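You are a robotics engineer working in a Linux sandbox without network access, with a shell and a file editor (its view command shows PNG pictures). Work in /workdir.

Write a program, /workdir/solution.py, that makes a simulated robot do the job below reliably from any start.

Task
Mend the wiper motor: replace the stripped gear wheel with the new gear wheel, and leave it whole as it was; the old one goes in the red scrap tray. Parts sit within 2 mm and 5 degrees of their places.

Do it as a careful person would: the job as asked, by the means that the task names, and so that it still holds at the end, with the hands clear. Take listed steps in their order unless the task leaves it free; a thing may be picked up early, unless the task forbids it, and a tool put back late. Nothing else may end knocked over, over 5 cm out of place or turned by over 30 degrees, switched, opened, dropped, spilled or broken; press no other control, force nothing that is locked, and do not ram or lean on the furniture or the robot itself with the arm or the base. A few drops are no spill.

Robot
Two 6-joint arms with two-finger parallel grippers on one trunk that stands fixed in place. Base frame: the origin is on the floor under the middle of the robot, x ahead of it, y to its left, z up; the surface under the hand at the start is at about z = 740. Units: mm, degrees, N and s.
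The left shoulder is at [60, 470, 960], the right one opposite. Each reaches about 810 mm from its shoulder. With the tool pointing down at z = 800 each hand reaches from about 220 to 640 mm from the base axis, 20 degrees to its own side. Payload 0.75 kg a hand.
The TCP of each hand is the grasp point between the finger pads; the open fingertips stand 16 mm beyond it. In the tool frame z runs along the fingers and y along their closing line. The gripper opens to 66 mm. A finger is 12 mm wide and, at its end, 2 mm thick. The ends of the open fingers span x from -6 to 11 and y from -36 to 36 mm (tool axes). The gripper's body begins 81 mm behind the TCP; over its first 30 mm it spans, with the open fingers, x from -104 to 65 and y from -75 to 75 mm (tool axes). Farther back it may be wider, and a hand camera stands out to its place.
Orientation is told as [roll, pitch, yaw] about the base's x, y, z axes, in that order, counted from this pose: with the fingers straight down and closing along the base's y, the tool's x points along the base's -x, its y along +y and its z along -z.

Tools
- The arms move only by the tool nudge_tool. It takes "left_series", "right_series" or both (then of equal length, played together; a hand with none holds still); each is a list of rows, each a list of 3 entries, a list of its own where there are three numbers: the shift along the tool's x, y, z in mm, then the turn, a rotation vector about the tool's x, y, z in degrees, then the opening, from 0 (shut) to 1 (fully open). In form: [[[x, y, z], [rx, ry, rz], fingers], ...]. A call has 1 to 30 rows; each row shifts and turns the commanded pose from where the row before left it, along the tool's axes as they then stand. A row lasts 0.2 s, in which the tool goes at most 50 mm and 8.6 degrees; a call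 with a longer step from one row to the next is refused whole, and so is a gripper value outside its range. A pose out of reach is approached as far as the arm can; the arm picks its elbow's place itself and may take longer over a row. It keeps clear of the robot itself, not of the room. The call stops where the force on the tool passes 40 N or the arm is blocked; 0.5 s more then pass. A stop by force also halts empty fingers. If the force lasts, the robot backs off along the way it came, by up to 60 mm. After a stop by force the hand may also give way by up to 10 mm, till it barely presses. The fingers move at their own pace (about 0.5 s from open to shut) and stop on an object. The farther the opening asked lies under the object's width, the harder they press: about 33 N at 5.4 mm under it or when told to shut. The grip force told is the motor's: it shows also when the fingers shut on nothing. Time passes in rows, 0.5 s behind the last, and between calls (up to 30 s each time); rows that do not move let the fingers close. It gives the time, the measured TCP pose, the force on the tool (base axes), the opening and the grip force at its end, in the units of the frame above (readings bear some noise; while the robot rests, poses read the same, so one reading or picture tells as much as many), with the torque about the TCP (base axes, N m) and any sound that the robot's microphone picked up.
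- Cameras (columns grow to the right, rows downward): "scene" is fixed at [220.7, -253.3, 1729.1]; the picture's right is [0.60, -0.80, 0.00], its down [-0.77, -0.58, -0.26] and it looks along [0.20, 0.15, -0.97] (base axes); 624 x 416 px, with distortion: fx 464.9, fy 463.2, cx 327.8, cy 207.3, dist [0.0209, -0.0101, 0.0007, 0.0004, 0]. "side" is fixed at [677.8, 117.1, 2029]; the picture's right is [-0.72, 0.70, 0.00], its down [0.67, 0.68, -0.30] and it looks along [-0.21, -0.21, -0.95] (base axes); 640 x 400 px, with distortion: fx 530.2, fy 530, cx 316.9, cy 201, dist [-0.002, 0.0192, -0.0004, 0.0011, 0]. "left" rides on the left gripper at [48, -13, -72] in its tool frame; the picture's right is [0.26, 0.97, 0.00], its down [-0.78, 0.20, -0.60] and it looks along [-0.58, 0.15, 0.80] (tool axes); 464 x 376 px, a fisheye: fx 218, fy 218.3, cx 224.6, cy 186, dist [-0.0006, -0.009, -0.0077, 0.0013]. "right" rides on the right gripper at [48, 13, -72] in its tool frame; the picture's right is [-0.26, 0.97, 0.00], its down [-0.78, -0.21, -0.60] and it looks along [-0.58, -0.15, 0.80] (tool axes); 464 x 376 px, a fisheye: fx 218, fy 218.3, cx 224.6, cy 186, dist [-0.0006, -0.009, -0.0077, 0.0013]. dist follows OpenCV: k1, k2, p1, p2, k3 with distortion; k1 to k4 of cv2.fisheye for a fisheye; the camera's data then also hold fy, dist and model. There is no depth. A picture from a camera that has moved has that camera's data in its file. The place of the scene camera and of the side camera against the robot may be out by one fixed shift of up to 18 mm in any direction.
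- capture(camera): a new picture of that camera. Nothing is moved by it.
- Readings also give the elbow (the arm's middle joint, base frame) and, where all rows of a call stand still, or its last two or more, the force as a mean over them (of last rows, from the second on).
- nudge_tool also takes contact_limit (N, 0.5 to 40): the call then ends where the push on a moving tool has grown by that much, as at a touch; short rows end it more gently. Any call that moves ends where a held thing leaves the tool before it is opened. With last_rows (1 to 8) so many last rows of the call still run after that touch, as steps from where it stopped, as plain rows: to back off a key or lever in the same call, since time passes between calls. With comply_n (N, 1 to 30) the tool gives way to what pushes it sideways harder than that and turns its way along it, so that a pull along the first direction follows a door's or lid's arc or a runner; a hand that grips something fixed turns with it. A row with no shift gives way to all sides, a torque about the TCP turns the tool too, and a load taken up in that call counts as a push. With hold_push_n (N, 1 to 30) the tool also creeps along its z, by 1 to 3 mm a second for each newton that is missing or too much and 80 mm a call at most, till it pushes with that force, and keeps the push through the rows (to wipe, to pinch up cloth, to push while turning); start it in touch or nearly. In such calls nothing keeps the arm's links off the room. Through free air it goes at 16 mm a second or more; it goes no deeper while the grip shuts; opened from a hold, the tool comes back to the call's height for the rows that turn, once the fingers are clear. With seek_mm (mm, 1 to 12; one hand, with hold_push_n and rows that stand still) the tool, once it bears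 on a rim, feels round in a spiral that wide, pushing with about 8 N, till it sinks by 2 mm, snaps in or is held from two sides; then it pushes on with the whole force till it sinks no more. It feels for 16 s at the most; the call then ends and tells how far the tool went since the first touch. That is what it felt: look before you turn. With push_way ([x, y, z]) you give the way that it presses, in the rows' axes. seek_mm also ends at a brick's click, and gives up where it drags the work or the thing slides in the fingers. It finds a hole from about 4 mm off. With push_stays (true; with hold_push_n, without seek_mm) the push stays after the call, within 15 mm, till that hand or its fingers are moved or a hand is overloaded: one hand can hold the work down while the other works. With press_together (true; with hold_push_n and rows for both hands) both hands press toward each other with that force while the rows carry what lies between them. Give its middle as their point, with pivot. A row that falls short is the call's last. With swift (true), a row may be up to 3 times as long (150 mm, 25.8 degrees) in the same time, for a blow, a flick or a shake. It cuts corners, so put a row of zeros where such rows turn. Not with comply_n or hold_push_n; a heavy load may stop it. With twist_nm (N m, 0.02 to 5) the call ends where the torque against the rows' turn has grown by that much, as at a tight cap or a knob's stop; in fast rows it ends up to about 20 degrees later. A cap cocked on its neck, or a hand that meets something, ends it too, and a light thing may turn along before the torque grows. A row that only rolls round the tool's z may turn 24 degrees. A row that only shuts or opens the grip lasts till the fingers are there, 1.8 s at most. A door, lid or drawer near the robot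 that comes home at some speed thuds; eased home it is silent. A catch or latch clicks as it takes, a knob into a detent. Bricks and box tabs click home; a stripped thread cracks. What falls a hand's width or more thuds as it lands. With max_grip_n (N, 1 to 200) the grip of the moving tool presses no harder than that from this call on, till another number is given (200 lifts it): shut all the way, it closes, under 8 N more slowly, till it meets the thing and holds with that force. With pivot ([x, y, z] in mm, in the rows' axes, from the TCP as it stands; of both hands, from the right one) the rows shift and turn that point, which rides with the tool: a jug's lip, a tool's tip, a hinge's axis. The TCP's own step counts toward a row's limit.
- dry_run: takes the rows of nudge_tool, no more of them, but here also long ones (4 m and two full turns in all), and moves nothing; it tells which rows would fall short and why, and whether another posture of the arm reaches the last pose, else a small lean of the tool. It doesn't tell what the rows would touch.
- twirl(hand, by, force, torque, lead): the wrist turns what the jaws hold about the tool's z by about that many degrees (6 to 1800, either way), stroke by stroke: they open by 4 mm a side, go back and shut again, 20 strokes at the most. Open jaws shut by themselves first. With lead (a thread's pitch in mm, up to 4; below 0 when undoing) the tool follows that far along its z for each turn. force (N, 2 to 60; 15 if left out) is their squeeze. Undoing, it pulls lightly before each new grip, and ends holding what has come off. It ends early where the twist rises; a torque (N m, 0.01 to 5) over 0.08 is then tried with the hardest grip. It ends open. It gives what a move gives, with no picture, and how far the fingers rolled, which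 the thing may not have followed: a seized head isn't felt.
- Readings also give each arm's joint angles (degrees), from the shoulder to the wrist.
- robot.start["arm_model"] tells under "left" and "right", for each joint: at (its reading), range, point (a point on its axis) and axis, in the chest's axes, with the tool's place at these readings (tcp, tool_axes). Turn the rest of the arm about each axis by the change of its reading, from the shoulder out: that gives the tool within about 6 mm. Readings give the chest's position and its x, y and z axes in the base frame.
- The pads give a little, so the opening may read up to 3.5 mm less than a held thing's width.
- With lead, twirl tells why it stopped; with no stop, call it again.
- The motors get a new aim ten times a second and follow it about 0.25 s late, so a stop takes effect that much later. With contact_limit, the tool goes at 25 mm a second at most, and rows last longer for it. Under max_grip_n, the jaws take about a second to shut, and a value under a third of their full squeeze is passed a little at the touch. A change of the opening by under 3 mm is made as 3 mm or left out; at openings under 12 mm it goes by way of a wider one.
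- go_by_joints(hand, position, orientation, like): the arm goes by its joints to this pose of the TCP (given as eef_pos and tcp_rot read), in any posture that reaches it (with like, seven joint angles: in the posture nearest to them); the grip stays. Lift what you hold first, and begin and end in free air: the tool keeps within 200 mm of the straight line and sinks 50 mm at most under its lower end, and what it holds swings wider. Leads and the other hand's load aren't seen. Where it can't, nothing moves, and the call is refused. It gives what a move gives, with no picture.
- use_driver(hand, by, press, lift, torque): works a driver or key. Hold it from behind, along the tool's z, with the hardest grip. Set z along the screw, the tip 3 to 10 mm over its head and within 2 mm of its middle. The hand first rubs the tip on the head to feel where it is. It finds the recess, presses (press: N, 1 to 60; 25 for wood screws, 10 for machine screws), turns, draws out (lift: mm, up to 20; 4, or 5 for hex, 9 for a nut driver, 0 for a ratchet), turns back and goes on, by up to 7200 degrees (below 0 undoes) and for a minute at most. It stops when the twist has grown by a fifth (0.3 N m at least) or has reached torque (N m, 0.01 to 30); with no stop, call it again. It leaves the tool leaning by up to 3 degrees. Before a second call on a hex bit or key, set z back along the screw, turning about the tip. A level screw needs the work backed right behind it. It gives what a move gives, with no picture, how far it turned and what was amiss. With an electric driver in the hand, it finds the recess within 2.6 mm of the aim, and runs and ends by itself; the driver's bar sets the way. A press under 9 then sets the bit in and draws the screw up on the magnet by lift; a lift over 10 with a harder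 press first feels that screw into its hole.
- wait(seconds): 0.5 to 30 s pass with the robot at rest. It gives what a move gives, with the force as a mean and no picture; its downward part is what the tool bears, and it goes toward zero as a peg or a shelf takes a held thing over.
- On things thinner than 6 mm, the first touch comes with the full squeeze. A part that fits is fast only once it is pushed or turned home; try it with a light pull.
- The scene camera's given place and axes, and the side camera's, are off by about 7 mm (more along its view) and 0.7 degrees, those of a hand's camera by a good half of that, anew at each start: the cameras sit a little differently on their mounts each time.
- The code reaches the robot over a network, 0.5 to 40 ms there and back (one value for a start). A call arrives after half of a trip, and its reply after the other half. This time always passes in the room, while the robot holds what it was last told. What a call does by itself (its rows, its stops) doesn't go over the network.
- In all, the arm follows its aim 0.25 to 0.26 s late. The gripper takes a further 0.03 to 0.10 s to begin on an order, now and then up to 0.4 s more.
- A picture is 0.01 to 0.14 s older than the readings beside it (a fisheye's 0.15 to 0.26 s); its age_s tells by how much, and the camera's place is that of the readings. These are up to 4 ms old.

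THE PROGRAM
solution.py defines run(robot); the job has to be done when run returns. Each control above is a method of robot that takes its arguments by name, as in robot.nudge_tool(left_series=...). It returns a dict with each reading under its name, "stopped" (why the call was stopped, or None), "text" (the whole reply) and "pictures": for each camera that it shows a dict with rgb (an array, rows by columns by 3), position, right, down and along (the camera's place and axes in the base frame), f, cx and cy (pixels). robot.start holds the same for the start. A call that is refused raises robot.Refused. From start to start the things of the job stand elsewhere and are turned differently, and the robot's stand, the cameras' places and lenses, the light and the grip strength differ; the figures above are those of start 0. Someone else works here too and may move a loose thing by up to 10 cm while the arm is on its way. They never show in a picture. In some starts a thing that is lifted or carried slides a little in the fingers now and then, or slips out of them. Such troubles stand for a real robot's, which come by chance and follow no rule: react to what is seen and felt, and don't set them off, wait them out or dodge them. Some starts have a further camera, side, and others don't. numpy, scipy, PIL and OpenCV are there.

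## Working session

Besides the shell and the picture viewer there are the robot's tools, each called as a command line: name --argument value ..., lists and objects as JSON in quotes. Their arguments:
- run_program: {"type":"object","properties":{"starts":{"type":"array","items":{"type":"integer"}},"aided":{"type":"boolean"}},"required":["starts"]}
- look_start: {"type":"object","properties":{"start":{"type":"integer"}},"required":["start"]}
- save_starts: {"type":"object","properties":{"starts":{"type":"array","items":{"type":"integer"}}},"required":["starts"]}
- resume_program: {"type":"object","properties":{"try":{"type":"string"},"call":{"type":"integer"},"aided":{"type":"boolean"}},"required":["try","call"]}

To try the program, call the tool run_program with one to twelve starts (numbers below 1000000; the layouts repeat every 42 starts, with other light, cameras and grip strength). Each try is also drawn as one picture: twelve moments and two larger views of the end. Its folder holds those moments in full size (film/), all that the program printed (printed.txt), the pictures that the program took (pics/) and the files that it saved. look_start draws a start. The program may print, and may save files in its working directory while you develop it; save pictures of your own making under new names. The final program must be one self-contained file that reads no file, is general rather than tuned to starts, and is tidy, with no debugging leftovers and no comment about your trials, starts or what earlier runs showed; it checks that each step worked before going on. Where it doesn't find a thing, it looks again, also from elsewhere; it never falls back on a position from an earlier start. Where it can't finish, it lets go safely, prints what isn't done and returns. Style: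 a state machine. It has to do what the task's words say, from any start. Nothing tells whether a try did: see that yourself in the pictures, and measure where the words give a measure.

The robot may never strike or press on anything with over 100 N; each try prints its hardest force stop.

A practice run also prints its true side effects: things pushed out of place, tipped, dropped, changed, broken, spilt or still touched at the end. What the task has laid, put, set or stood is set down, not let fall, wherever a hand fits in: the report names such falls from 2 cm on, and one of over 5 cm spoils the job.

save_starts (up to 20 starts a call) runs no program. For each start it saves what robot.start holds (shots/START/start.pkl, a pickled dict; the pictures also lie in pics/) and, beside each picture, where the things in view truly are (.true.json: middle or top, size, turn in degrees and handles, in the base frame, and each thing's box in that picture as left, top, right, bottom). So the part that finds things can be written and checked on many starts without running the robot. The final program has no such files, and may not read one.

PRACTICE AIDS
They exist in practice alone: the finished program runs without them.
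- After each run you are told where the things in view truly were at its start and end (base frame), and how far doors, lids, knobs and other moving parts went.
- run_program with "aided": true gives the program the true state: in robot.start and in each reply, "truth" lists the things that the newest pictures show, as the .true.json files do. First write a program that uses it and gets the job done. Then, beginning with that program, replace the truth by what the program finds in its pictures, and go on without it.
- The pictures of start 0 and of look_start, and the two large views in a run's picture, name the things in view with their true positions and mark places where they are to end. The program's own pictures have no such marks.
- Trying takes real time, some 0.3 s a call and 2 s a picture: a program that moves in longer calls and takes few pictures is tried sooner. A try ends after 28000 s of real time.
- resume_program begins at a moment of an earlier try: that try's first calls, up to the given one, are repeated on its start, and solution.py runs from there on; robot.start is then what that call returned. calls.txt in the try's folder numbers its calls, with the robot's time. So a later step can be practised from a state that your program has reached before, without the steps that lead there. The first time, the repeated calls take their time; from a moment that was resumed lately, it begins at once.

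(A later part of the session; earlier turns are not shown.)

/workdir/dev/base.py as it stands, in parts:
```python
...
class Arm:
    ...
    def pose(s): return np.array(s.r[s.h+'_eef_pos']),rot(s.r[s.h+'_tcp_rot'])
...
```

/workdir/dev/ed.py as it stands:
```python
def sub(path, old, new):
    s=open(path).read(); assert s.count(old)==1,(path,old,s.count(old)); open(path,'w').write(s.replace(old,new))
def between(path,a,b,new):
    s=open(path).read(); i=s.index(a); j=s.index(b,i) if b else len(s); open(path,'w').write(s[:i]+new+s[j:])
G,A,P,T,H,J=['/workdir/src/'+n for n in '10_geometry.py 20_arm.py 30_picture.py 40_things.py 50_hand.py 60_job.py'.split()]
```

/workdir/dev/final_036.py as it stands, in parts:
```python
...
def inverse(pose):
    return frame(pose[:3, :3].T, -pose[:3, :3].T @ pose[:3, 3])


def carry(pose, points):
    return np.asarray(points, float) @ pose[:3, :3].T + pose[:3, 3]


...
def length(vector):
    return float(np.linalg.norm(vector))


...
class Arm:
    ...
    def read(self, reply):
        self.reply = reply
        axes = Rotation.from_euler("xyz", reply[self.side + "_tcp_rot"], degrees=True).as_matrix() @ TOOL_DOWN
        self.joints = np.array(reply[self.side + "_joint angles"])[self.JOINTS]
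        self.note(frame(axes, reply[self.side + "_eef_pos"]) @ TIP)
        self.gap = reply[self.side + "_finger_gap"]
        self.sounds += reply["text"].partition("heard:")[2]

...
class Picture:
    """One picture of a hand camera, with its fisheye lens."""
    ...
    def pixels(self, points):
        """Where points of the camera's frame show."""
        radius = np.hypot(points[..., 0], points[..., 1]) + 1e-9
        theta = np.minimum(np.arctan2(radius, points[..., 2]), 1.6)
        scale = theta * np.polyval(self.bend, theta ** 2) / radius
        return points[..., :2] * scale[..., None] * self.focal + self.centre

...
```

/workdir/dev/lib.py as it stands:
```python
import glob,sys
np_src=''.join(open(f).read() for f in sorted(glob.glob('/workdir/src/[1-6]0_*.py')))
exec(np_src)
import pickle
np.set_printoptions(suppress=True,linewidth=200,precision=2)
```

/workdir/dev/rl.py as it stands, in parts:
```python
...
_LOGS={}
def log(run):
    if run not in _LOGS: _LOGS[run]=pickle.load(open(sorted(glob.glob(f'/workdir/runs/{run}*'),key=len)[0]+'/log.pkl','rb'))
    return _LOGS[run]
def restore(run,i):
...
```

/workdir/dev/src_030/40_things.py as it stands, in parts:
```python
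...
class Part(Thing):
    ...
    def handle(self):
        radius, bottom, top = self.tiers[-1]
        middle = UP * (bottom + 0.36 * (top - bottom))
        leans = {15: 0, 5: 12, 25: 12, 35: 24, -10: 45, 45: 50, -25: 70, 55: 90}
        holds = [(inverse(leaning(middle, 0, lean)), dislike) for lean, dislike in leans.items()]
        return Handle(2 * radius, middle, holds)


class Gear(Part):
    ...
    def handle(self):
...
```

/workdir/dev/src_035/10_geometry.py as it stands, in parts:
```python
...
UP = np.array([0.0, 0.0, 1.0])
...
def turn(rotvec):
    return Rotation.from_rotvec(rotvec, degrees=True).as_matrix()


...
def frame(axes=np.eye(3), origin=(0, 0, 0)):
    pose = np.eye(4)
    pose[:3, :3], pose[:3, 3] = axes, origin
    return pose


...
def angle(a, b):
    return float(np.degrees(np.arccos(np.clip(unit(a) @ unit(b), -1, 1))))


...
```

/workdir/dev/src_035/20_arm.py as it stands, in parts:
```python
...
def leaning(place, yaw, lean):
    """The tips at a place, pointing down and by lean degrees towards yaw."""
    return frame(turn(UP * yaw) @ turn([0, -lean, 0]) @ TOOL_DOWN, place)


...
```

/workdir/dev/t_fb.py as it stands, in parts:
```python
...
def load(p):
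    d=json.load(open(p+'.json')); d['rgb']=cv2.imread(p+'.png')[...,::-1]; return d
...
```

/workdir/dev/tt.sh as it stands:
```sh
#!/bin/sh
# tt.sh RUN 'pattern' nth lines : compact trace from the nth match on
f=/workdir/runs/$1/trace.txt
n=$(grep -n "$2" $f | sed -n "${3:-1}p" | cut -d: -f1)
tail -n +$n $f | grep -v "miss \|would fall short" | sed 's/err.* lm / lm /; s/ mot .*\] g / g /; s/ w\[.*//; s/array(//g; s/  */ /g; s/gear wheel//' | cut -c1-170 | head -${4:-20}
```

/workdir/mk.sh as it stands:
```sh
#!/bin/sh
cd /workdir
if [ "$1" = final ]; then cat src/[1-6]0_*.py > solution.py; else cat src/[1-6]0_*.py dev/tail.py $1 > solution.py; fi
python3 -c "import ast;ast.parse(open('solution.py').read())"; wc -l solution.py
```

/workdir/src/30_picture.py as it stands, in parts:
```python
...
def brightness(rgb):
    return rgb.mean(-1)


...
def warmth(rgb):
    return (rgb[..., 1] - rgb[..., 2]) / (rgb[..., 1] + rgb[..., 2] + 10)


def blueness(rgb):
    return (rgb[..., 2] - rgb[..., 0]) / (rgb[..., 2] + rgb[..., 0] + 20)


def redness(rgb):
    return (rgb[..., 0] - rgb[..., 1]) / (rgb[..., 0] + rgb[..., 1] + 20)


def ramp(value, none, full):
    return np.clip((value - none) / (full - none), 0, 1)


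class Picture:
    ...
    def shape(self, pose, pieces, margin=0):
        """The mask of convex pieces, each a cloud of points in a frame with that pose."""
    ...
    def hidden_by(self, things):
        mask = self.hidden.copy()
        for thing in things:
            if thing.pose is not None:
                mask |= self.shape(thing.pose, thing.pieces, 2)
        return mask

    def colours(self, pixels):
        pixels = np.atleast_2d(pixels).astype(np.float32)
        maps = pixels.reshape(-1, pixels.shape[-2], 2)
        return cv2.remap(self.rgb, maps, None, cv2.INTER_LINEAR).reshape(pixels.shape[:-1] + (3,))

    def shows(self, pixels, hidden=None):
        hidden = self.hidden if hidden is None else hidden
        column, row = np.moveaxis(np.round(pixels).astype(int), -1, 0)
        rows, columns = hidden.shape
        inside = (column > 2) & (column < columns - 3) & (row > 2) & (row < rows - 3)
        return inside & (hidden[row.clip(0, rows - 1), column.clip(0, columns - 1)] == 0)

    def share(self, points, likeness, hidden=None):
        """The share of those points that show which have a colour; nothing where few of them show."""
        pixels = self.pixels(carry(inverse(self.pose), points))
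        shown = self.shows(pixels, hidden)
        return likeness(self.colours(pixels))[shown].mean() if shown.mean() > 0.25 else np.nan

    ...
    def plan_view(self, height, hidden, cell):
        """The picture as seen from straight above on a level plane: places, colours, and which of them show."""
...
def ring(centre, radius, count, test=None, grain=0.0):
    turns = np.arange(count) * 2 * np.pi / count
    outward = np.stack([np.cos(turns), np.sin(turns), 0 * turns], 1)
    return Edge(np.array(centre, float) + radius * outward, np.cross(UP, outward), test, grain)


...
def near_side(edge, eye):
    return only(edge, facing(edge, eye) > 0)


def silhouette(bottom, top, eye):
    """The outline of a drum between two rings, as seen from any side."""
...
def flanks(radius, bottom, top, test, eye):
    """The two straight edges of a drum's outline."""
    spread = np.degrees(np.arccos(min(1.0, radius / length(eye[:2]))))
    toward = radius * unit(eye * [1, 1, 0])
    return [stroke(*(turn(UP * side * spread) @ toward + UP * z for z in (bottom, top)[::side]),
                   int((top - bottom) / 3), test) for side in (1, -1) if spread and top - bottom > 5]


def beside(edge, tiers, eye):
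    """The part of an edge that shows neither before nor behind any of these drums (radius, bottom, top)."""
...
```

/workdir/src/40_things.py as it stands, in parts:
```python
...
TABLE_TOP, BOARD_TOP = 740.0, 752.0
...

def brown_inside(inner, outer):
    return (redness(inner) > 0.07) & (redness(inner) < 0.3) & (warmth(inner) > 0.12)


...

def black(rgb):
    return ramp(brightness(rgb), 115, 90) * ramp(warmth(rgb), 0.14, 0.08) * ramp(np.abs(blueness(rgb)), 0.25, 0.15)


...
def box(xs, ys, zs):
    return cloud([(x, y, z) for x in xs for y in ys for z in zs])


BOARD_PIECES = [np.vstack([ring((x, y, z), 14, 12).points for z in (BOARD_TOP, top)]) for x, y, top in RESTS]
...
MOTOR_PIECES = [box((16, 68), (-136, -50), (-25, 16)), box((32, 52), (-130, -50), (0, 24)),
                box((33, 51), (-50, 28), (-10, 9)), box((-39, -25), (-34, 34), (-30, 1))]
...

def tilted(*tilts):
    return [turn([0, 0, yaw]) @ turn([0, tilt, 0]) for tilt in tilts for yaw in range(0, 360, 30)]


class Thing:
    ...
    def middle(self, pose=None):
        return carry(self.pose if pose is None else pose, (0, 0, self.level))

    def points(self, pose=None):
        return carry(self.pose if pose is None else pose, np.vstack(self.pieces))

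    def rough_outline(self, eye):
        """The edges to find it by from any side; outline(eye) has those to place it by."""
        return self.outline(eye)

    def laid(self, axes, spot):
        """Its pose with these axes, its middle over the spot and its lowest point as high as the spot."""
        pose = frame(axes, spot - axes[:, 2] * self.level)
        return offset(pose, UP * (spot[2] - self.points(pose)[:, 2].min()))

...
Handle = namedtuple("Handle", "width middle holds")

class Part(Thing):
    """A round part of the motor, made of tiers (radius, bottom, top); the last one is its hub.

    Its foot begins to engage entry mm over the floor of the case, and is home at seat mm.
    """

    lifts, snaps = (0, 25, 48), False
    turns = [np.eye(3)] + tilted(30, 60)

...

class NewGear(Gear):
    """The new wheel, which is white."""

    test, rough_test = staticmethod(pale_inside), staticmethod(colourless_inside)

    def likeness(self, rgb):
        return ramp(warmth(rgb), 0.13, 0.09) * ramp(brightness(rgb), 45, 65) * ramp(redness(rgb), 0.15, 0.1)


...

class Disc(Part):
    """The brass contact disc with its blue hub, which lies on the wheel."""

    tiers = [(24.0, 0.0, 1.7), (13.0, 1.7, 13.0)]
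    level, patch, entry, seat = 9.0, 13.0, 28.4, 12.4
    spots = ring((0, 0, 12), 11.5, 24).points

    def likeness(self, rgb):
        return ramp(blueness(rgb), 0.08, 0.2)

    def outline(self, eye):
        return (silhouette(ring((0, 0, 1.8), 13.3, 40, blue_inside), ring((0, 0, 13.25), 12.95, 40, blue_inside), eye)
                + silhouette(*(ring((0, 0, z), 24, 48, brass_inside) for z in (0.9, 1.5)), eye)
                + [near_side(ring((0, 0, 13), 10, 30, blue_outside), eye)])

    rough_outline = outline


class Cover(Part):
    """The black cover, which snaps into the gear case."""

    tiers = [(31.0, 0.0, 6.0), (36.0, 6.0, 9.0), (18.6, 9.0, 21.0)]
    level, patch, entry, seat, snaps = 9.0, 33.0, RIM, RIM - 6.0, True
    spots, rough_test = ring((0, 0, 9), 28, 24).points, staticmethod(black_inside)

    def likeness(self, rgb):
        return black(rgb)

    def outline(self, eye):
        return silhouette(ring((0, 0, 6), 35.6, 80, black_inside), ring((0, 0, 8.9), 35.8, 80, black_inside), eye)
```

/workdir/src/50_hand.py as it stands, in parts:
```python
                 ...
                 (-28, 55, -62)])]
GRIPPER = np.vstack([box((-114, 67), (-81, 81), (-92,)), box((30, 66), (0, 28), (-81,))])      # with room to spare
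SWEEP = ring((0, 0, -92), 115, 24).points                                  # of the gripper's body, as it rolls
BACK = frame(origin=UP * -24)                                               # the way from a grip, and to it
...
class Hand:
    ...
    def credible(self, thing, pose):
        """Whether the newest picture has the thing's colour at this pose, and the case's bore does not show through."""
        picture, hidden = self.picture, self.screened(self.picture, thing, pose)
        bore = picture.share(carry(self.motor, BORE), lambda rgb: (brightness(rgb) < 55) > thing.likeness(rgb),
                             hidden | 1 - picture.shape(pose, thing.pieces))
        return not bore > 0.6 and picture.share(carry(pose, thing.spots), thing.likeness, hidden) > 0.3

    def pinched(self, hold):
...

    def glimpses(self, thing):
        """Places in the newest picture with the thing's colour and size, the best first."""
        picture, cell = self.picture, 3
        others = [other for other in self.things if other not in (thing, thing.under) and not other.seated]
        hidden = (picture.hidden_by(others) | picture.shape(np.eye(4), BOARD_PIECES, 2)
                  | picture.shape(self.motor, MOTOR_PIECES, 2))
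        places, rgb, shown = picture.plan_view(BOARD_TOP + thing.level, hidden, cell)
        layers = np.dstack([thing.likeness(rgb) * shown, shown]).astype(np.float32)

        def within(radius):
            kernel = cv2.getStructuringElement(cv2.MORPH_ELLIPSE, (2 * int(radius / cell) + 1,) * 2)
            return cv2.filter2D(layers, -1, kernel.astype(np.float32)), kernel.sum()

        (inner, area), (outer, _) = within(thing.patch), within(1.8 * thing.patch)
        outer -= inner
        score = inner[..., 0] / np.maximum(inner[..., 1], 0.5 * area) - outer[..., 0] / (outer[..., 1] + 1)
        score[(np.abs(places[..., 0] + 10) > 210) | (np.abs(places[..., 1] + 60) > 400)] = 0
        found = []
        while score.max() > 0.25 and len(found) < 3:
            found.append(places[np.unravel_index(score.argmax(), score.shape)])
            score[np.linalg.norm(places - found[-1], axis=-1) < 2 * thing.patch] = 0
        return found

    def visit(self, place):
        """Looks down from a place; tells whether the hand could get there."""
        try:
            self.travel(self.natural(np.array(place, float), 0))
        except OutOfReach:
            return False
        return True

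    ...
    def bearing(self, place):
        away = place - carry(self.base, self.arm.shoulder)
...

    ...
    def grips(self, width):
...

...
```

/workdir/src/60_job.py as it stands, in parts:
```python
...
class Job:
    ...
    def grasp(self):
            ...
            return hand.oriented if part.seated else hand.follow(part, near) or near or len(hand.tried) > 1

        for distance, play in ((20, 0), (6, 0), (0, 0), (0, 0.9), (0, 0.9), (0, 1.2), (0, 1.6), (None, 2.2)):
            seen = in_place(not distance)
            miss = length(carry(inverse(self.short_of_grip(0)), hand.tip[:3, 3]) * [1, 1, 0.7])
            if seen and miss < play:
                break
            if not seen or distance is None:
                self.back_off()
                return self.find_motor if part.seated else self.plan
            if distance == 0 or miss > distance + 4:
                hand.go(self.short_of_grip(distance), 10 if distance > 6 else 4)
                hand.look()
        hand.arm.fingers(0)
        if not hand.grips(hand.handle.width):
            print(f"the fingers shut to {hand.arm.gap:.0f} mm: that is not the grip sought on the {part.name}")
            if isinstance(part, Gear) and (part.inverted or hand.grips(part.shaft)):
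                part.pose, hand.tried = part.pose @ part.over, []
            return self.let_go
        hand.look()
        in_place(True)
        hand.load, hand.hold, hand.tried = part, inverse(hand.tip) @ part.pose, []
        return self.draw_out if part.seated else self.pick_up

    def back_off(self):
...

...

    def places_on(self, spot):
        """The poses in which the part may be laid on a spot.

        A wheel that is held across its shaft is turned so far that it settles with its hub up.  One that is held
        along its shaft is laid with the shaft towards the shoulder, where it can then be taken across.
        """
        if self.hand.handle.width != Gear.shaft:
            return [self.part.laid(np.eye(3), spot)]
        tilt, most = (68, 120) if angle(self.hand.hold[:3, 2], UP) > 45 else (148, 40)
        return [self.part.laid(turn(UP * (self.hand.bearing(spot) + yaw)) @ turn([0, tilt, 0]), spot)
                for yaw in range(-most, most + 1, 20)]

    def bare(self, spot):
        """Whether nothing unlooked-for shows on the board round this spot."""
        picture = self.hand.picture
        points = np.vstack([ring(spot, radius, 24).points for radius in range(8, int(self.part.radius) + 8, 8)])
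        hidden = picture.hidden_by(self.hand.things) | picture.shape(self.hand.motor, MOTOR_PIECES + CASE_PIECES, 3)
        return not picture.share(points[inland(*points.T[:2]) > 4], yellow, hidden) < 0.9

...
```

View /workdir/dev/a.png

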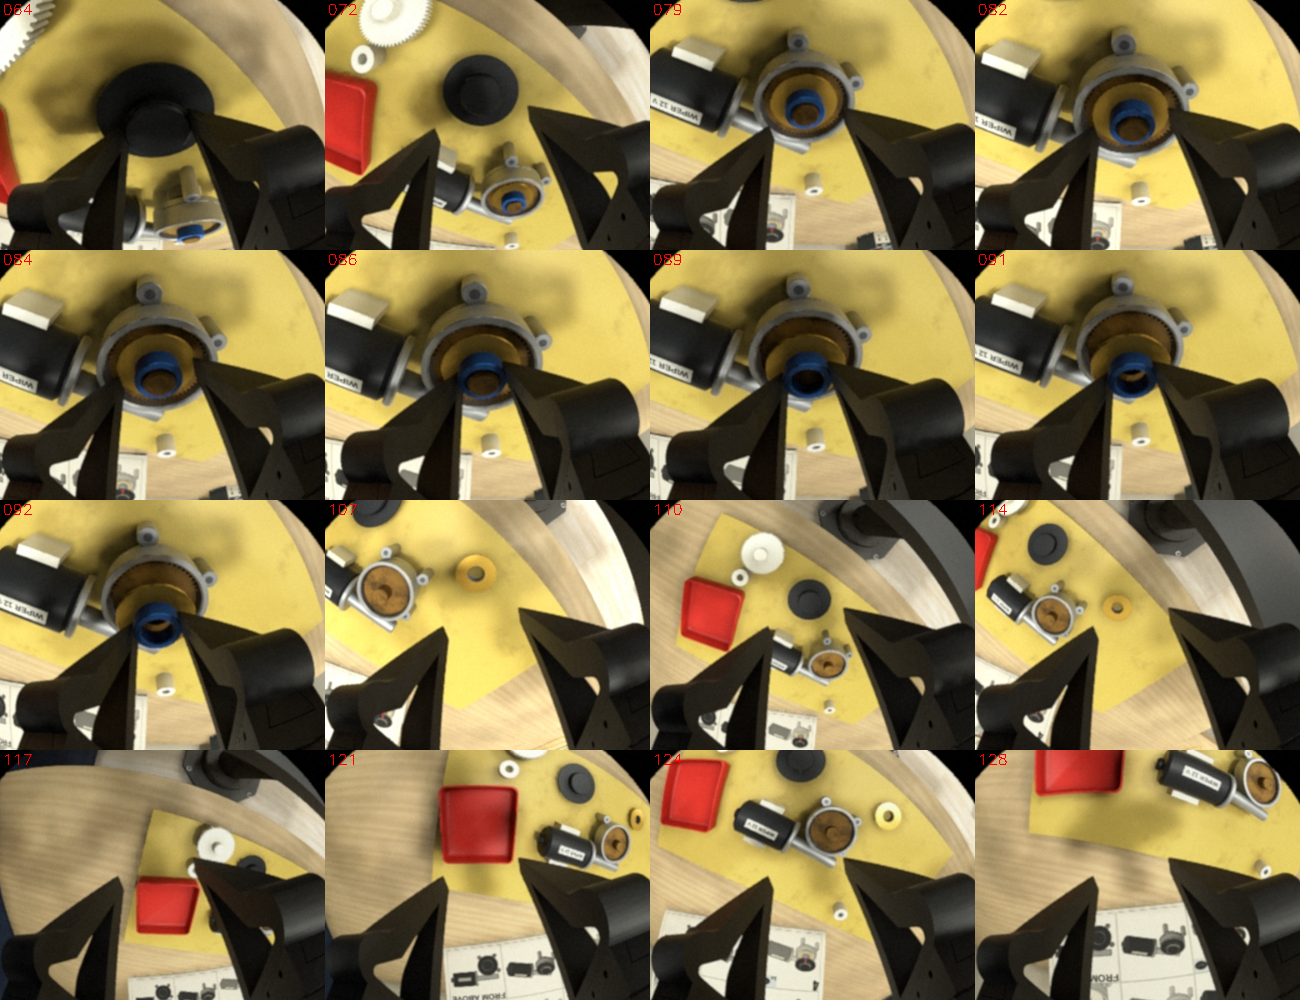

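```bash
cd /workdir && python3 - <<'EOF'
import glob,cv2,numpy as np,pickle
exec(open('/workdir/dev/final_036.py').read())
T=[]
for n,(x,y) in (('107',(221,88)),('114',(210,130)),('124',(325,80)),('121',(414,83))):
    im=cv2.imread(f'runs/040_start42025/pics/{n}_right.png'); t=cv2.copyMakeBorder(im,60,60,60,60,0)[y+60-40:y+60+40,x+60-40:x+60+40]
    T.append(cv2.resize(t,(300,300),interpolation=cv2.INTER_CUBIC))
for d in sorted(glob.glob('runs/03[34]_*/log.pkl')):
    L=pickle.load(open(d,'rb'))
    idx=[i for i,e in enumerate(L) if any(t['name']=='gear case cover' and t['tilt']>150 for t in e['truth'] or [])]
    j=[i for i,e in enumerate(L) if any(t['name']=='contact disc' and t['tilt']>100 for t in e['truth'] or [])]
    print(d,len(idx),idx[:3],len(j))
    if len(idx)>8:
        for i in idx[:8]:
            e=L[i]; p=dict(e['pic']); rgb=cv2.imdecode(p['rgb'],1); p['rgb']=rgb; pic=Picture(p); pic.pose=e['tip']@e['cam']
            tr=[t for t in e['truth'] if t['name']=='gear case cover'][0]; w=[t for t in e['truth'] if t['name']=='yellow work board'][0]
            m=np.array(tr['centre'])-np.array(w['centre'])*[1,1,0]+[25,-19,0]; dd=length(m-pic.pose[:3,3]); x,y=pic.pixels(carry(inverse(pic.pose),m)).astype(int); r=int(50*218/dd)
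            t=cv2.copyMakeBorder(rgb,200,200,200,200,0)[y+200-r:y+200+r,x+200-r:x+200+r]
            T.append((255*(cv2.resize(t,(300,300),interpolation=cv2.INTER_CUBIC)/255.)**0.5).astype(np.uint8)[...,::-1])
T=T[:12]
cv2.imwrite('dev/a.png',np.vstack([np.hstack(T[i:i+4]) for i in range(0,len(T),4)]))
EOF
cat dev/x_drop.py dev/rl.py
```

```text
runs/033_start103/log.pkl 0 [] 0
runs/033_start104/log.pkl 0 [] 0
runs/033_start105/log.pkl 0 [] 0
runs/033_start106/log.pkl 0 [] 0
runs/033_start107/log.pkl 0 [] 0
runs/033_start118/log.pkl 0 [] 0
runs/034_start108/log.pkl 0 [] 0
runs/034_start109/log.pkl 0 [] 0
runs/034_start110/log.pkl 0 [] 0
runs/034_start111/log.pkl 290 [20, 21, 22] 0
runs/034_start112/log.pkl 64 [14, 15, 16] 0
runs/034_start113/log.pkl 0 [] 0
# fault injection: lets go of the load at a random moment while it is carried
import os, time
_rng = np.random.default_rng(int(time.time() * 1000) % 2**31); _LEFT = {'cover': 2, 'contact disc': 2, 'stripped gear wheel': 1, 'new gear wheel': 1}
_send = Arm.send
def _dropping(s, poses):
    J = _JOB[0]; H = J and J.hand
    if H and H.load and s is H.arm and _LEFT.get(H.load.name) and len(poses) > 5 and not H.load.seated:
        if _rng.random() < (len(poses) - 4) * {'line_up': 0.04, 'insert': 0.04}.get(_STATE[0], 0.012):
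            _LEFT[H.load.name] -= 1; k = int(_rng.integers(1, len(poses) - 3))
            _send(s, poses[:k]); s.opening = (s.gap + 14) / 66; _send(s, poses[k:k + 2])
            _say('   DROP', H.load.name, H.tip[:3, 3]); raise Stopped(f'drop {H.load.name[:3]} {_STATE[0]} {H.tip[:3, 3].round()}')
    _send(s, poses)
Arm.send = _dropping
exec(open('/workdir/dev/lib.py').read())
_START=pickle.load(open('/workdir/shots/0/start.pkl','rb'))
class _R: start=_START; Refused=KeyError
_LOGS={}
def log(run):
    if run not in _LOGS: _LOGS[run]=pickle.load(open(sorted(glob.glob(f'/workdir/runs/{run}*'),key=len)[0]+'/log.pkl','rb'))
    return _LOGS[run]
def restore(run,i):
    e=log(run)[i]; J=Job(_R); H=J.hand; p=dict(e['pic']); p['rgb']=cv2.imdecode(p['rgb'],1)
    H.base=e['base']; H.arm.pose=e['read']; H.arm.gap=e['gap']; H.error=difference(H.base@H.arm.pose,e['tip']); H.camera=e['cam']; H.motor=e['motor']
    P=H.picture=Picture(p); P.raw=p['rgb']; P.pose=H.tip@H.camera; P.hidden|=P.shape(H.tip,finger_pieces(H.arm.gap),2)
    for t in H.things:
        t.pose=e['poses'][t.name]
        if t.name==e['load']: H.load=t
    H.hold=e['hold']; H.handle=Handle(*e['handle']) if e.get('handle') else H.load and H.load.handles()[0]
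    return J,H,e
def overlay(H,items,crop=(130,50,330,250),sc=4,gamma=0.75,text=''):
    P=H.picture; x0,y0,x1,y1=crop
    im=(255*(P.raw[y0:y1,x0:x1,::-1]/255.)**gamma).astype(np.uint8); im=cv2.resize(im,None,fx=sc,fy=sc,interpolation=cv2.INTER_CUBIC)
    for pose,edges,col in items:
        for ed in edges:
            for u,v in P.pixels(carry(inverse(P.pose)@pose,ed.points)):
                cv2.circle(im,(int(((u-x0+.5)*sc-.5)*8),int(((v-y0+.5)*sc-.5)*8)),11,col,-1,cv2.LINE_AA,3)
    cv2.putText(im,text,(4,16),0,0.55,(255,0,255),2)
    return im
def eye_in(H,pose): return carry(inverse(pose),H.picture.pose[:3,3])
def grid(ims,cols,out='/workdir/dev/a.png'):
    ims=list(ims)
    while len(ims)%cols: ims.append(ims[0]*0)
    cv2.imwrite(out,np.vstack([np.hstack(ims[k:k+cols]) for k in range(0,len(ims),cols)]))
```

View /workdir/dev/a.png

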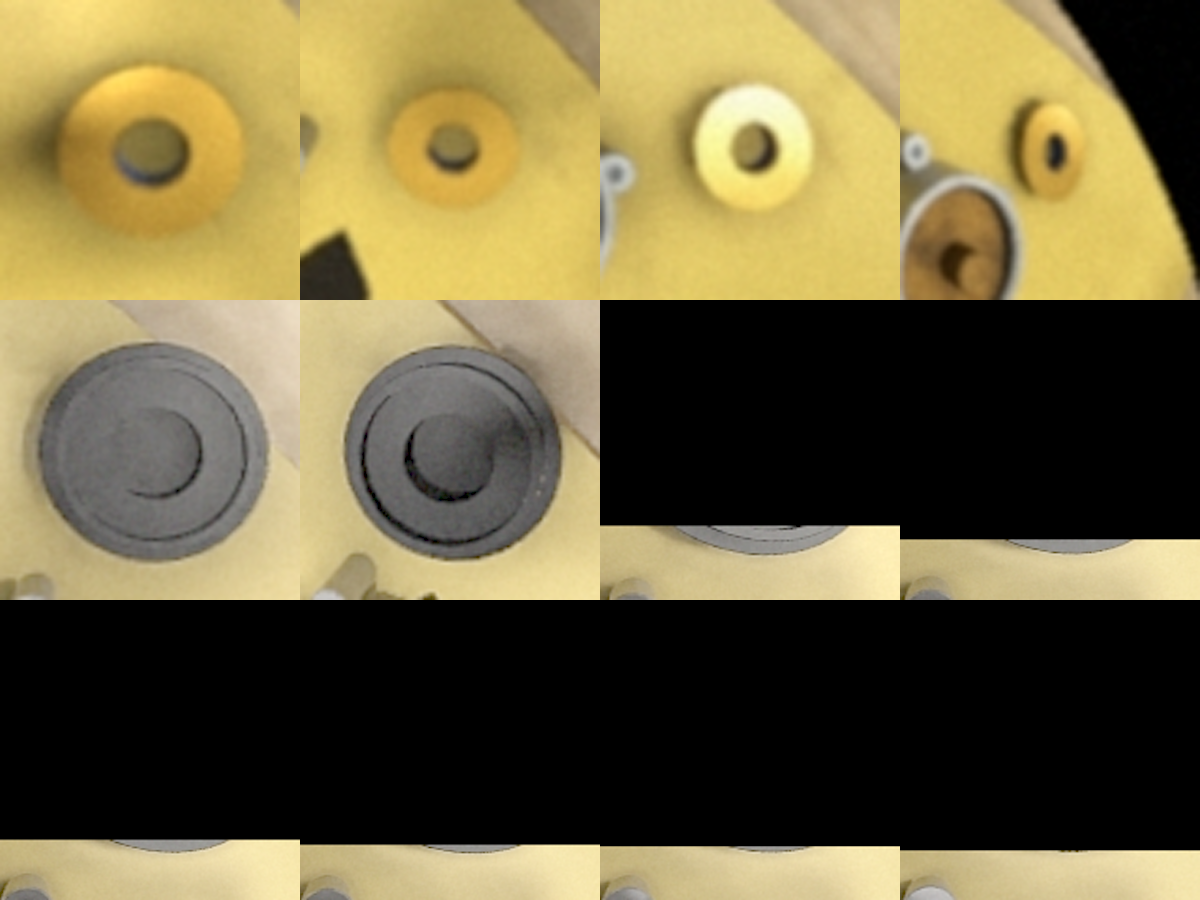

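```bash
cd /workdir && cat dev/lib.py | head -12; cat > dev/t_brass.py <<'EOF'
exec(open('/workdir/dev/rl.py').read())
for d in sorted(glob.glob('/workdir/runs/03[25]_*')):
    run=d.split('/')[-1]; L=log(run); A=[];B=[];W=[]
    for i,e in enumerate(L):
        p=e['poses']['contact disc']
        if p is None or e['load'] or abs(p[2,3]-752)>1 or p[2,2]<.99 or e['tag'] not in ('check','approach'): continue
        J,H,e=restore(run,i); P=H.picture
        if not 120<length(P.pose[:3,3]-p[:3,3])<260: continue
        hid=P.hidden|P.shape(p,J.disc.pieces[1:],2)
        for out,pts,h in ((A,carry(p,ring((0,0,1.7),20,24).points),hid),(B,carry(p,ring((0,0,0),34,24).points),hid),(W,np.array([(-150,y,740) for y in range(-200,200,10)]),hid)):
            px=P.pixels(carry(inverse(P.pose),pts)); s=P.shows(px,h)
            if s.mean()>.3: out.append(np.median(P.colours(px)[s],0))
    f=lambda X,g:'%.2f %.2f %.2f'%tuple(np.percentile(g(np.array(X)),[10,50,90])) if X else '-'
    print(run[-8:],len(A),'red: brass',f(A,redness),'| board',f(B,redness),'| wood',f(W,redness)[5:9],' warm: brass',f(A,warmth),'| board',f(B,warmth)[5:9],'| wood',f(W,warmth)[5:9],' yel',f(A,yellowness)[5:9],f(B,yellowness)[5:9])
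    _LOGS.clear()
EOF
python3 dev/t_brass.py; dev/tt.sh 034_start111 "== check cover" 1 26
```

```text
import glob,sys
np_src=''.join(open(f).read() for f in sorted(glob.glob('/workdir/src/[1-6]0_*.py')))
exec(np_src)
import pickle
np.set_printoptions(suppress=True,linewidth=200,precision=2)
start102 5 red: brass 0.09 0.10 0.11 | board 0.05 0.05 0.06 | wood 0.05  warm: brass 0.36 0.37 0.39 | board 0.29 | wood 0.11  yel 0.11 0.13
_start57 6 red: brass 0.03 0.08 0.09 | board 0.03 0.04 0.05 | wood 0.04  warm: brass 0.19 0.38 0.39 | board 0.32 | wood 0.13  yel 0.13 0.15
_start68 4 red: brass 0.10 0.10 0.11 | board 0.04 0.04 0.05 | wood 0.04  warm: brass 0.38 0.38 0.38 | board 0.29 | wood 0.11  yel 0.12 0.14
_start69 4 red: brass 0.00 0.06 0.11 | board 0.05 0.06 0.06 | wood 0.06  warm: brass 0.17 0.29 0.36 | board 0.26 | wood 0.09  yel 0.11 0.11
_start73 5 red: brass 0.07 0.10 0.11 | board 0.04 0.05 0.05 | wood 0.05  warm: brass 0.33 0.39 0.40 | board 0.30 | wood 0.12  yel 0.13 0.14
_start75 6 red: brass 0.04 0.08 0.11 | board 0.05 0.05 0.05 | wood 0.05  warm: brass 0.27 0.32 0.37 | board 0.27 | wood 0.08  yel 0.11 0.12
_start76 7 red: brass 0.08 0.10 0.11 | board 0.05 0.05 0.05 | wood 0.05  warm: brass 0.36 0.39 0.40 | board 0.29 | wood 0.11  yel 0.12 0.13
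_start77 10 red: brass 0.12 0.13 0.14 | board 0.05 0.08 0.09 | wood 0.08  warm: brass 0.37 0.39 0.40 | board 0.30 | wood 0.12  yel 0.09 0.10
_start82 5 red: brass 0.08 0.09 0.10 | board 0.04 0.04 0.05 | wood 0.04  warm: brass 0.32 0.37 0.38 | board 0.26 | wood 0.08  yel 0.12 0.12
_start83 4 red: brass 0.05 0.06 0.07 | board 0.02 0.02 0.03 | wood 0.03  warm: brass 0.32 0.32 0.33 | board 0.26 | wood 0.09  yel 0.13 0.14
start200 5 red: brass 0.10 0.10 0.11 | board 0.06 0.06 0.06 | wood 0.07  warm: brass 0.37 0.37 0.38 | board 0.28 | wood 0.13  yel 0.11 0.12
start201 4 red: brass 0.04 0.08 0.11 | board 0.06 0.06 0.06 | wood 0.06  warm: brass 0.27 0.32 0.38 | board 0.28 | wood 0.11  yel 0.12 0.11
start202 5 red: brass 0.11 0.11 0.11 | board 0.07 0.07 0.07 | wood 0.07  warm: brass 0.36 0.37 0.38 | board 0.30 | wood 0.11  yel 0.10 0.11
start203 5 red: brass 0.10 0.10 0.11 | board 0.05 0.07 0.07 | wood 0.06  warm: brass 0.38 0.38 0.40 | board 0.30 | wood 0.12  yel 0.12 0.13
start204 6 red: brass 0.02 0.04 0.08 | board 0.02 0.02 0.03 | wood 0.03  warm: brass 0.26 0.28 0.36 | board 0.25 | wood 0.09  yel 0.14 0.13
start205 8 red: brass 0.01 0.05 0.11 | board 0.05 0.05 0.06 | wood 0.06  warm: brass 0.13 0.31 0.39 | board 0.27 | wood 0.11  yel 0.11 0.11
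start206 5 red: brass 0.11 0.11 0.12 | board 0.06 0.07 0.07 | wood 0.06  warm: brass 0.35 0.37 0.38 | board 0.29 | wood 0.10  yel 0.11 0.12
start207 3 red: brass 0.11 0.11 0.12 | board 0.05 0.06 0.06 | wood 0.05  warm: brass 0.35 0.38 0.38 | board 0.29 | wood 0.11  yel 0.10 0.12
start208 5 red: brass 0.06 0.09 0.11 | board 0.05 0.05 0.05 | wood 0.05  warm: brass 0.26 0.34 0.38 | board 0.27 | wood 0.09  yel 0.11 0.12
start209 5 red: brass 0.02 0.09 0.10 | board 0.04 0.05 0.05 | wood 0.05  warm: brass 0.28 0.37 0.39 | board 0.28 | wood 0.10  yel 0.13 0.13
start210 2 red: brass 0.10 0.10 0.10 | board 0.04 0.05 0.05 | wood 0.05  warm: brass 0.38 0.39 0.39 | board 0.31 | wood 0.12  yel 0.12 0.15
start211 5 red: brass 0.01 0.10 0.11 | board 0.02 0.06 0.06 | wood 0.05  warm: brass 0.19 0.35 0.38 | board 0.27 | wood 0.09  yel 0.11 0.11
== check cover t 74.6
20 c81 check tip [-56.1 -38.5 908. ] lm 0.83/74 g 55.0 [] g[332, -20, 762]/180
 cover False [0.07, 0.07, 0.07, 0.06] ([-56.3, -36.8, 837.8]), [-0.7, -0.9]))
21 c84 check tip [-135.9 0.8 858.7] lm 0.95/41 g 55.0 [('cov', 0.14), ('cov', 0.14), ('cov', 0.13)] g[332, -20, 762]/180
 cover True [0.9, 0.9, 0.9, 0.89] ([-92.6, -28.8, 761. ]), [ 0., -0.]))
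== plan cover t 80.4
== approach contact disc t 80.4
22 c90 approach tip [ -4.4 -5.1 822.8] lm 0.90/103 g 43.9 [] c[428, 9, 801]/1
== grasp contact disc t 85.7
23 c92 grasp tip [ 0.2 -1.3 804.7] lm 0.85/92 g 43.9 [] c[428, 9, 801]/1
24 c94 grasp tip [ 0.6 -0.1 800.8] lm 0.84/89 g 43.9 [] c[428, 9, 801]/1
25 c96 grasp tip [ 1. 1.1 800.8] lm 0.86/90 g 25.4 [] c[428, 10, 801]/1
== draw_out contact disc t 91.8
26 c98 draw_out tip [ 1.2 1. 810.2] lm 0.87/94 g 25.4 con foot [-0.1 0. 21.8] ax [-0.1 -0. ] hold [ 0.8 -0.2 -0. ] [-15.2 0.1] [] c[429, 10, 810]/1
27 c100 draw_out tip [ 3.2 0.2 818.1] lm 0.90/105 g 25.4 con foot [ 1.7 -0.8 29.7] ax [-0.1 0.1] hold [ 0.8 -0.2 -0. ] [-15.2 0.1] [] c[430, 9, 817]/1
28 c102 draw_out tip [ 2.9 1.6 827. ] lm 0.90/104 g 25.4 con foot [ 1.1 0.8 38.6] ax [-0.4 -0.5] hold [ 0.8 -0.2 -0. ] [-15.2 0.1] [] c[430, 10, 826]/1
29 c103 draw_out tip [ 2.9 1.6 827. ] lm 0.88/101 g 25.4 con foot [ 1.2 1.2 38.4] ax [-0.2 -0.5] hold [0.4 0.1 0.2] [-15.2 -0. ] [('con', 0.73)] c[430, 10, 826]/1
== park contact disc t 99.4
30 c110 park tip [-83.1 57.1 831.2] lm 0.89/74 g 25.4 con foot [-84.9 55.7 40.6] ax [-0.2 1.4] hold [ 0.1 -0.1 0.7] [-15.4 0.1] [('con', 0.86)] c[344, 66, 830]/1
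31 c112 park tip [-82.6 61.4 765.9] lm 0.61/19 g 25.4 con foot [-83.7 59.4 -24.7] ax [-0.6 0.8] hold [ 0.1 -0. 0.6] [-15.6 0.1] [('con', 0.69)] c[344, 71, 765]/1
 DROP contact disc [-82.2 61.4 761.3]
== recover contact disc t 111.1
== pick_up contact disc t 112.4
32 c117 pick_up tip [-81.8 61.8 775.2] lm 0.66/21 g 25.4 con foot [-83.4 59.4 -17.3] ax [-0.4 1.9] hold [1.1 0.1 2.3] [-17.2 0.1] [('con', 0.7)] c[345, 70, 773]/0
== park contact disc t 115.2
33 c123 park tip [-83.2 59.7 833.9] lm 0.87/73 g 25.4 con foot [-85.5 58. 41.6] ax [-0.5 -0.3] hold [1.3 0. 2.3] [-16.6 -0.1] [('con', 0.83)] c[344, 68, 831]/1
```

```bash
cd /workdir && cp -r src dev/src_036 && cat > /tmp/e.py <<'EOF'
exec(open('dev/ed.py').read())
sub(T,'''def brown_inside(inner, outer):
''','''def gleaming_inside(inner, outer):
    return ((warmth(inner) + redness(inner) - warmth(outer) - redness(outer) > 0.05) & (redness(inner) < 0.2)
            | (brightness(inner) > 1.1 * brightness(outer)) & (warmth(inner) > 0.03))


def brown_inside(inner, outer):
''')
sub(T,'''def black(rgb):
''','''def brassy(rgb):
    return ramp(warmth(rgb) + redness(rgb), 0.25, 0.5) * ramp(redness(rgb), 0.2, 0.16)


def black(rgb):
''')
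sub(T,'''def tilted(*tilts):
''','''OVER = turn([180, 0, 0])


def tilted(*tilts):
''')
sub(T,'''    def rough_outline(self, eye):
        """The edges to find it by from any side; outline(eye) has those to place it by."""
''','''    def patches(self):
        """The colours by which it may show from afar, each with its radius."""
        return [(self.likeness, self.patch)]

    def coloured(self, pose, picture, hidden):
        """Whether a picture has its colour at this pose."""
        return picture.share(carry(pose, self.spots), self.likeness, hidden) > 0.3

    def rough_outline(self, eye):
        """The edges to find it by from any side; outline(eye) has those to place it by."""
''')
between(T,"class Part(Thing):","class NewGear(Gear):",'''def handle(width, place, depth, leans):
    """A grip at a place in the part's frame, taken down that place's z with the tips depth mm beyond it."""
    return Handle(width, place[:3, 3], [(inverse(place @ leaning((0, 0, 0), 0, lean) @ frame(origin=UP * depth)), dislike)
                                        for lean, dislike in leans.items()])


class Part(Thing):
    """A round part of the motor, made of tiers (radius, bottom, top); the last one is its hub.

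    Its foot begins to engage entry mm over the floor of the case, and is home at seat mm.
    If it lies the wrong way up, it is taken by its underside and turned over.
    """

    lifts, tilts, snaps = (0, 25, 48), (0.0, 180.0), False
    turns = [np.eye(3), OVER] + tilted(30, 60)

    def __init__(self, name):
        super().__init__(name)
        self.pieces = [np.vstack([ring((0, 0, z), radius, 24).points for z in ends]) for radius, *ends in self.tiers]
        self.radius = max(tier[0] for tier in self.tiers)

    @property
    def inverted(self):
        return angle(self.pose[:3, 2], UP) > 75

    def rough_outline(self, eye):
        edges = []
        for tier in self.tiers:
            radius, *ends = tier
            rims = [ring((0, 0, z), radius, int(2 * radius), self.rough_test) for z in ends]
            edges += [beside(edge, set(self.tiers) - {tier}, eye)
                      for edge in silhouette(*rims, eye) + flanks(*tier, self.rough_test, eye)]
        return edges

    def walls(self):
        return [(self.middle()[:2], self.middle()[:2], self.radius, self.points()[:, 2].max())]

    def handles(self):
        """Where it may be gripped as it lies, the best first."""
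        radius, bottom, top = self.tiers[-1]
        hub = handle(2 * radius, frame(origin=UP * (bottom + 0.36 * (top - bottom))), 0,
                     {15: 0, 5: 12, 25: 12, 35: 24, -10: 45, 45: 50, -25: 70, 55: 90})
        return [self.underside] * self.inverted + [hub]

    def upending(self, slant):
        """The tilt at which it is laid down from a slanting grip on its underside, and how far it may face aside.

        It is stood on its edge and a little beyond, so that it settles the right way up.
        """
        return 117 - slant, 160


class Gear(Part):
    """A gear wheel.  If it lies on its rim or with its shaft up, it is gripped by the shaft, across it or along it."""

    tiers = [(5.0, 0.0, 27.0), (29.4, 27.0, 39.0), (8.8, 39.0, 54.0)]
    level, patch, entry, seat = 33.0, 26.0, 0.4, -26.6
    spots, tilts = ring((0, 0, 33), 22, 24).points, (0.0, 46.5, 90.0, 143.0, 180.0)
    turns = [np.eye(3), OVER] + tilted(23, 46.5, 68, 90, 116, 143)
    underside = handle(10.0, frame(OVER, UP * 12), 6, {-65: 0, -70: 5, -60: 5, -15: 90, 0: 95, 15: 100, 30: 115})

    def outline(self, eye):
        face = ring((0, 0, 39), 28.8, 58, self.test, 3.0)
        return [face] if angle(eye - UP * 39, UP) < 68 else self.rough_outline(eye)

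    def upending(self, slant):
        """One that is held along its shaft is laid with the shaft towards the shoulder, to be taken across it next."""
        return (68, 120) if slant > 45 else (148, 40)


''')
between(T,"class Disc(Part):","class Cover(Part):",'''class Disc(Part):
    """The brass contact disc with its blue hub, which lies on the wheel.  Upturned, it is gripped across its rim."""

    tiers = [(24.0, 0.0, 1.7), (13.0, 1.7, 13.0)]
    level, patch, entry, seat = 9.0, 13.0, 28.4, 12.4
    spots = ring((0, 0, 12), 11.5, 24).points
    underside = handle(48.0, frame(OVER, UP * 0.85), 4, {-44: 0, -41: 15, -38: 30})

    def likeness(self, rgb):
        return ramp(blueness(rgb), 0.08, 0.2)

    def patches(self):
        return super().patches() + [(brassy, self.radius)]

    def coloured(self, pose, picture, hidden):
        """The blue hub shows unless the disc lies on it."""
        return super().coloured(pose, picture, hidden) == (pose[2, 2] > -0.5)

    def outline(self, eye):
        if eye[2] < 0:
            rims = ring((0, 0, 0), 24, 48, gleaming_inside), ring((0, 0, 0), 10, 30, darker_inside)
            return [rim._replace(tangents=-rim.tangents) for rim in rims]
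        return (silhouette(ring((0, 0, 1.8), 13.3, 40, blue_inside), ring((0, 0, 13.25), 12.95, 40, blue_inside), eye)
                + silhouette(*(ring((0, 0, z), 24, 48, brass_inside) for z in (0.9, 1.5)), eye)
                + [near_side(ring((0, 0, 13), 10, 30, blue_outside), eye)])

    rough_outline = outline


''')
sub(T,'''    """The black cover, which snaps into the gear case."""
''','''    """The black cover, which snaps into the gear case.  Upturned, it is gripped between its hollow and its rim."""
''')
sub(T,'''    spots, rough_test = ring((0, 0, 9), 28, 24).points, staticmethod(black_inside)
''','''    spots, rough_test = ring((0, 0, 9), 28, 24).points, staticmethod(black_inside)
    underside = handle(24.5, frame(OVER, (6.5, 23.7, 12)), 0, {-42: 0, -39: 15})
''')
sub(H,'''        return not bore > 0.6 and picture.share(carry(pose, thing.spots), thing.likeness, hidden) > 0.3
''','''        return not bore > 0.6 and thing.coloured(pose, picture, hidden)
''')
between(H,"    def glimpses(self, thing):","    def visit(self",'''    def glimpses(self, thing):
        """Places in the newest picture with the thing's colour and size, the best first."""
        picture, cell, found = self.picture, 3, []
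        others = [other for other in self.things if other not in (thing, thing.under) and not other.seated]
        hidden = (picture.hidden_by(others) | picture.shape(np.eye(4), BOARD_PIECES, 2)
                  | picture.shape(self.motor, MOTOR_PIECES, 2))
        places, rgb, shown = picture.plan_view(BOARD_TOP + thing.level, hidden, cell)
        likely = (np.abs(places[..., 0] + 10) <= 210) & (np.abs(places[..., 1] + 60) <= 400)

        def within(radius, layer):
            kernel = cv2.getStructuringElement(cv2.MORPH_ELLIPSE, (2 * int(radius / cell) + 1,) * 2)
            layers = np.dstack([layer * shown, shown]).astype(np.float32)
            return cv2.filter2D(layers, -1, kernel.astype(np.float32)), kernel.sum()

        for likeness, radius in thing.patches():
            (inner, area), (outer, _) = (within(scale * radius, likeness(rgb)) for scale in (1, 1.8))
            outer -= inner
            score = inner[..., 0] / np.maximum(inner[..., 1], 0.5 * area) - outer[..., 0] / (outer[..., 1] + 1)
            while len(found) < 3:
                for place in found:
                    score[np.linalg.norm(places - place, axis=-1) < 2 * radius] = 0
                if (score * likely).max() <= 0.25:
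                    break
                found.append(places[np.unravel_index((score * likely).argmax(), score.shape)])
        return found

''')
sub(H,'''GRIPPER = np.vstack([box((-114, 67), (-81, 81), (-92,)), box((30, 66), (0, 28), (-81,))])      # with room to spare
''','''GRIPPER = np.vstack([box((-114, 67), (-81, 81), (-92,)), box((30, 66), (0, 28), (-81,)),       # with room to spare
                     box((-60, 60), (-50, 50), (-140, -190))])
''')
sub(J,'''            if isinstance(part, Gear) and (part.inverted or hand.grips(part.shaft)):
                part.pose, hand.tried = part.pose @ part.over, []
''','''            if isinstance(part, Gear) and (part.inverted or hand.grips(part.underside.width)):
                part.pose, hand.tried = part.pose @ frame(OVER, UP * 2 * part.level), []
''')
between(J,"    def places_on(self, spot):","    def bare(self",'''    def places_on(self, spot):
        """The poses in which the part may be laid on a spot."""
        hand, part = self.hand, self.part
        if hand.handle is not part.underside:
            return [part.laid(np.eye(3), spot)]
        tilt, most = part.upending(angle(hand.hold[:3, 2], UP))
        return [part.laid(turn(UP * (hand.bearing(spot) + yaw)) @ turn([0, tilt, 0]), spot)
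                for yaw in range(-most, most + 1, 20)]

''')
sub(J,'''        self.back_off()
        return self.withdraw if self.failures else self.check
''','''        self.back_off()
        if hand.handle is self.cover.underside:
            self.back_off()
        return self.withdraw if self.failures else self.check
''')
EOF
python3 /tmp/e.py && ./mk.sh && cat dev/t_rec.py; cat dev/x_topple.py | head -40
```

```text
1705 solution.py
exec(open('/workdir/dev/rl.py').read())
np.set_printoptions(precision=0,sign=' ',floatmode='fixed')
import time,re
ATTR={'stripped gear wheel':'old','new gear wheel':'new','contact disc':'disc','cover':'cover','scrap tray':'tray'}
TN={'old':'stripped gear wheel','new':'new gear wheel','disc':'contact disc','cover':'gear case cover','tray':'red scrap tray'}
def true(run,i,attr):
    for k in (i,i+1,i-1):
        T={t['name']:t for t in log(run)[min(k,len(log(run))-1)]['truth'] or []}; t=T.get(TN[attr]); b=T.get('yellow work board')
        if t and b: return np.array(t['centre'])-[b['centre'][0]-25,b['centre'][1]+19,0],t['tilt']
    return None,None
def centre(t,p): return carry(p,UP*(t.tiers[-1][2]/2 if hasattr(t,'tiers') else 15))
def rec(run,i,j,attr,place=None,say=True):
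    Jb,Hd,e=restore(run,i); t=getattr(Jb,attr); t.pose=None; H2=restore(run,j)[1]
    for o in Jb.parts: o.seated=o.pose is not None and o is not t and length(o.pose[:2,3])<3
    def view(*a): Hd.picture=H2.picture; return True
    Hd.visit=view; ms=[]; m0=Hd.match
    def m(*a,**k):
        r=m0(*a,**k)
        if len(k.get('views',[]))==2: ms.append(r)
        return r
    tc,tt=true(run,i,attr)
    if place is None: place=Hd.tip[:3,3]
    Hd.match=m; t0=time.time(); ok=Hd.recognise(t,place)
    def d(p): a=p[:3,2]; return f"{centre(t,p)} t{angle(a,UP):.0f} az{np.degrees(np.arctan2(a[1],a[0])):.0f}"
    ms.sort(key=lambda r:0.3*t.oddness(r[0],Hd.walls(t))-r[1]); other=[r for r in ms if angle(r[0][:3,2],ms[0][0][:3,2])>12]
    good=ok and tc is not None and length(centre(t,t.pose)-tc)<5 and abs(angle(t.pose[:3,2],UP)-tt)<8
    if say is True or not good: print('ok ' if good else 'BAD' if ok else 'no ',run[:3]+run[9:],i,j,attr,'%.0fs'%(time.time()-t0),'true',tc,tt,'|',*([f'{ms[0][1]:.2f} o{t.oddness(ms[0][0],Hd.walls(t)):.1f}',d(t.pose if ok else ms[0][0])] if ms else []),*(['| 2nd',f'{other[0][1]:.2f} t{angle(other[0][0][:3,2],UP):.0f} o{t.oddness(other[0][0],Hd.walls(t)):.1f}'] if other else []))
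    return good,(ms[0][1] if ms else 0)
if __name__=='__main__':
    for a in sys.argv[1:]:
        r,s,i,j,attr=a.split(':'); rec(f'{r}_start{s}',int(i),int(j),attr)
# drops the new gear hub first a few times, and has it righted each time
import time
_rng = np.random.default_rng(int(time.time() * 1000) % 2**31); _TOSS = [3]
Job.MOST_TURNS = 30
def _toss(s):
    H = s.hand; _STATE[0] = 'toss'; _TOSS[0] -= 1
    for _ in range(400):
        spot = np.array([_rng.uniform(-85, -30), _rng.uniform(-250, 60), BOARD_TOP])
        if clearance(np.array([spot - UP * 200]), H.walls(s.part)) < 40: continue
        pose = s.part.laid(turn(UP * _rng.uniform(0, 360)) @ turn([0, _rng.uniform(max(100, 135 - _ * 0.15), 155), 0]), spot + UP * min(60, 25 + _ * 0.3))
        try: tip = H.stance(s.part, [pose], [(H.hold, 0)], room=3)
        except OutOfReach: continue
        H.travel(tip); H.go(tip, 10); break
    else: print('no toss'); H.go(offset(H.tip, UP * -10), 5)
    _say('   DROP', s.part.name, H.tip[:3, 3]); H.arm.fingers(66); H.load = None; s.back_off(); _SEQ.append('TOSS')
    s.new.pose = s.new.laid(np.eye(3), spot)
    return s.check
def _planned(s):
    if _TOSS[0] or s.new.inverted:
        s.take_turn(); s.part = s.new; s.then = (lambda: s.park if s.hand.handle.width == Gear.shaft or not _TOSS[0] else _toss(s)); return s.approach
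    return s.withdraw
Job.plan = _planned
_handles = NewGear.handles
def _steep(s):
    hs = _handles(s); h = hs[-1]
    if _TOSS[0]: hs[-1] = h._replace(holds=[(inverse(leaning(h.middle, 0, lean)), 0) for lean in (55, 60)] + [(a, b + 150) for a, b in h.holds])
    return hs
NewGear.handles = _steep
```

```bash
cd /workdir && sed -i 's/handle(24.5, frame(OVER, (6.5, 23.7, 12)), 0/handle(25.0, frame(OVER, (-7.5, 23.5, 10.3)), 0/' src/40_things.py && cat dev/t_all.py && (timeout 560 python3 dev/t_all.py cover 034_ 032_ 035_ 2>&1 | cut -c1-170 | tail -25 > /tmp/c.txt & timeout 560 python3 dev/t_all.py disc 034_ 032_ 035_ 2>&1 | cut -c1-170 | tail -25 > /tmp/d.txt; wait); cat /tmp/c.txt /tmp/d.txt
```

```text
# replays every two-view recognition of a kind of thing in these runs
exec(open('/workdir/dev/t_rec.py').read().split("if __name__")[0])
attr=sys.argv[1]; name={v:k for k,v in ATTR.items()}[attr]; res=[]
for pat in sys.argv[2:]:
  for d in sorted(glob.glob(f'/workdir/runs/{pat}*')):
    try: L=[l for l in open(d+'/trace.txt') if 'miss ' not in l and 'REPLY' not in l]
    except OSError: continue
    run=d[14:]
    for k,l in enumerate(L):
        if re.match(rf'\s+{name} (True|False) \[[^\]]*,[^\]]*,[^\]]*,',l) and (m:=re.match(r'(\d+) c',L[k-1])) and '(' in L[k-1]:
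            j=int(m[1])
            if true(run,j-1,attr)[0] is None: continue
            res.append(rec(run,j-1,j,attr,say=False))
    _LOGS.clear()
print(len(res),'good',sum(r[0] for r in res),'shares',np.percentile([r[1]*100 for r in res],[0,10,50]))
no  034108 111 112 cover 2s true [ -99. -100.  762.] 0 |
22 good 21 shares [  0.  77.  83.]
6 good 6 shares [ 73.  75.  82.]
```

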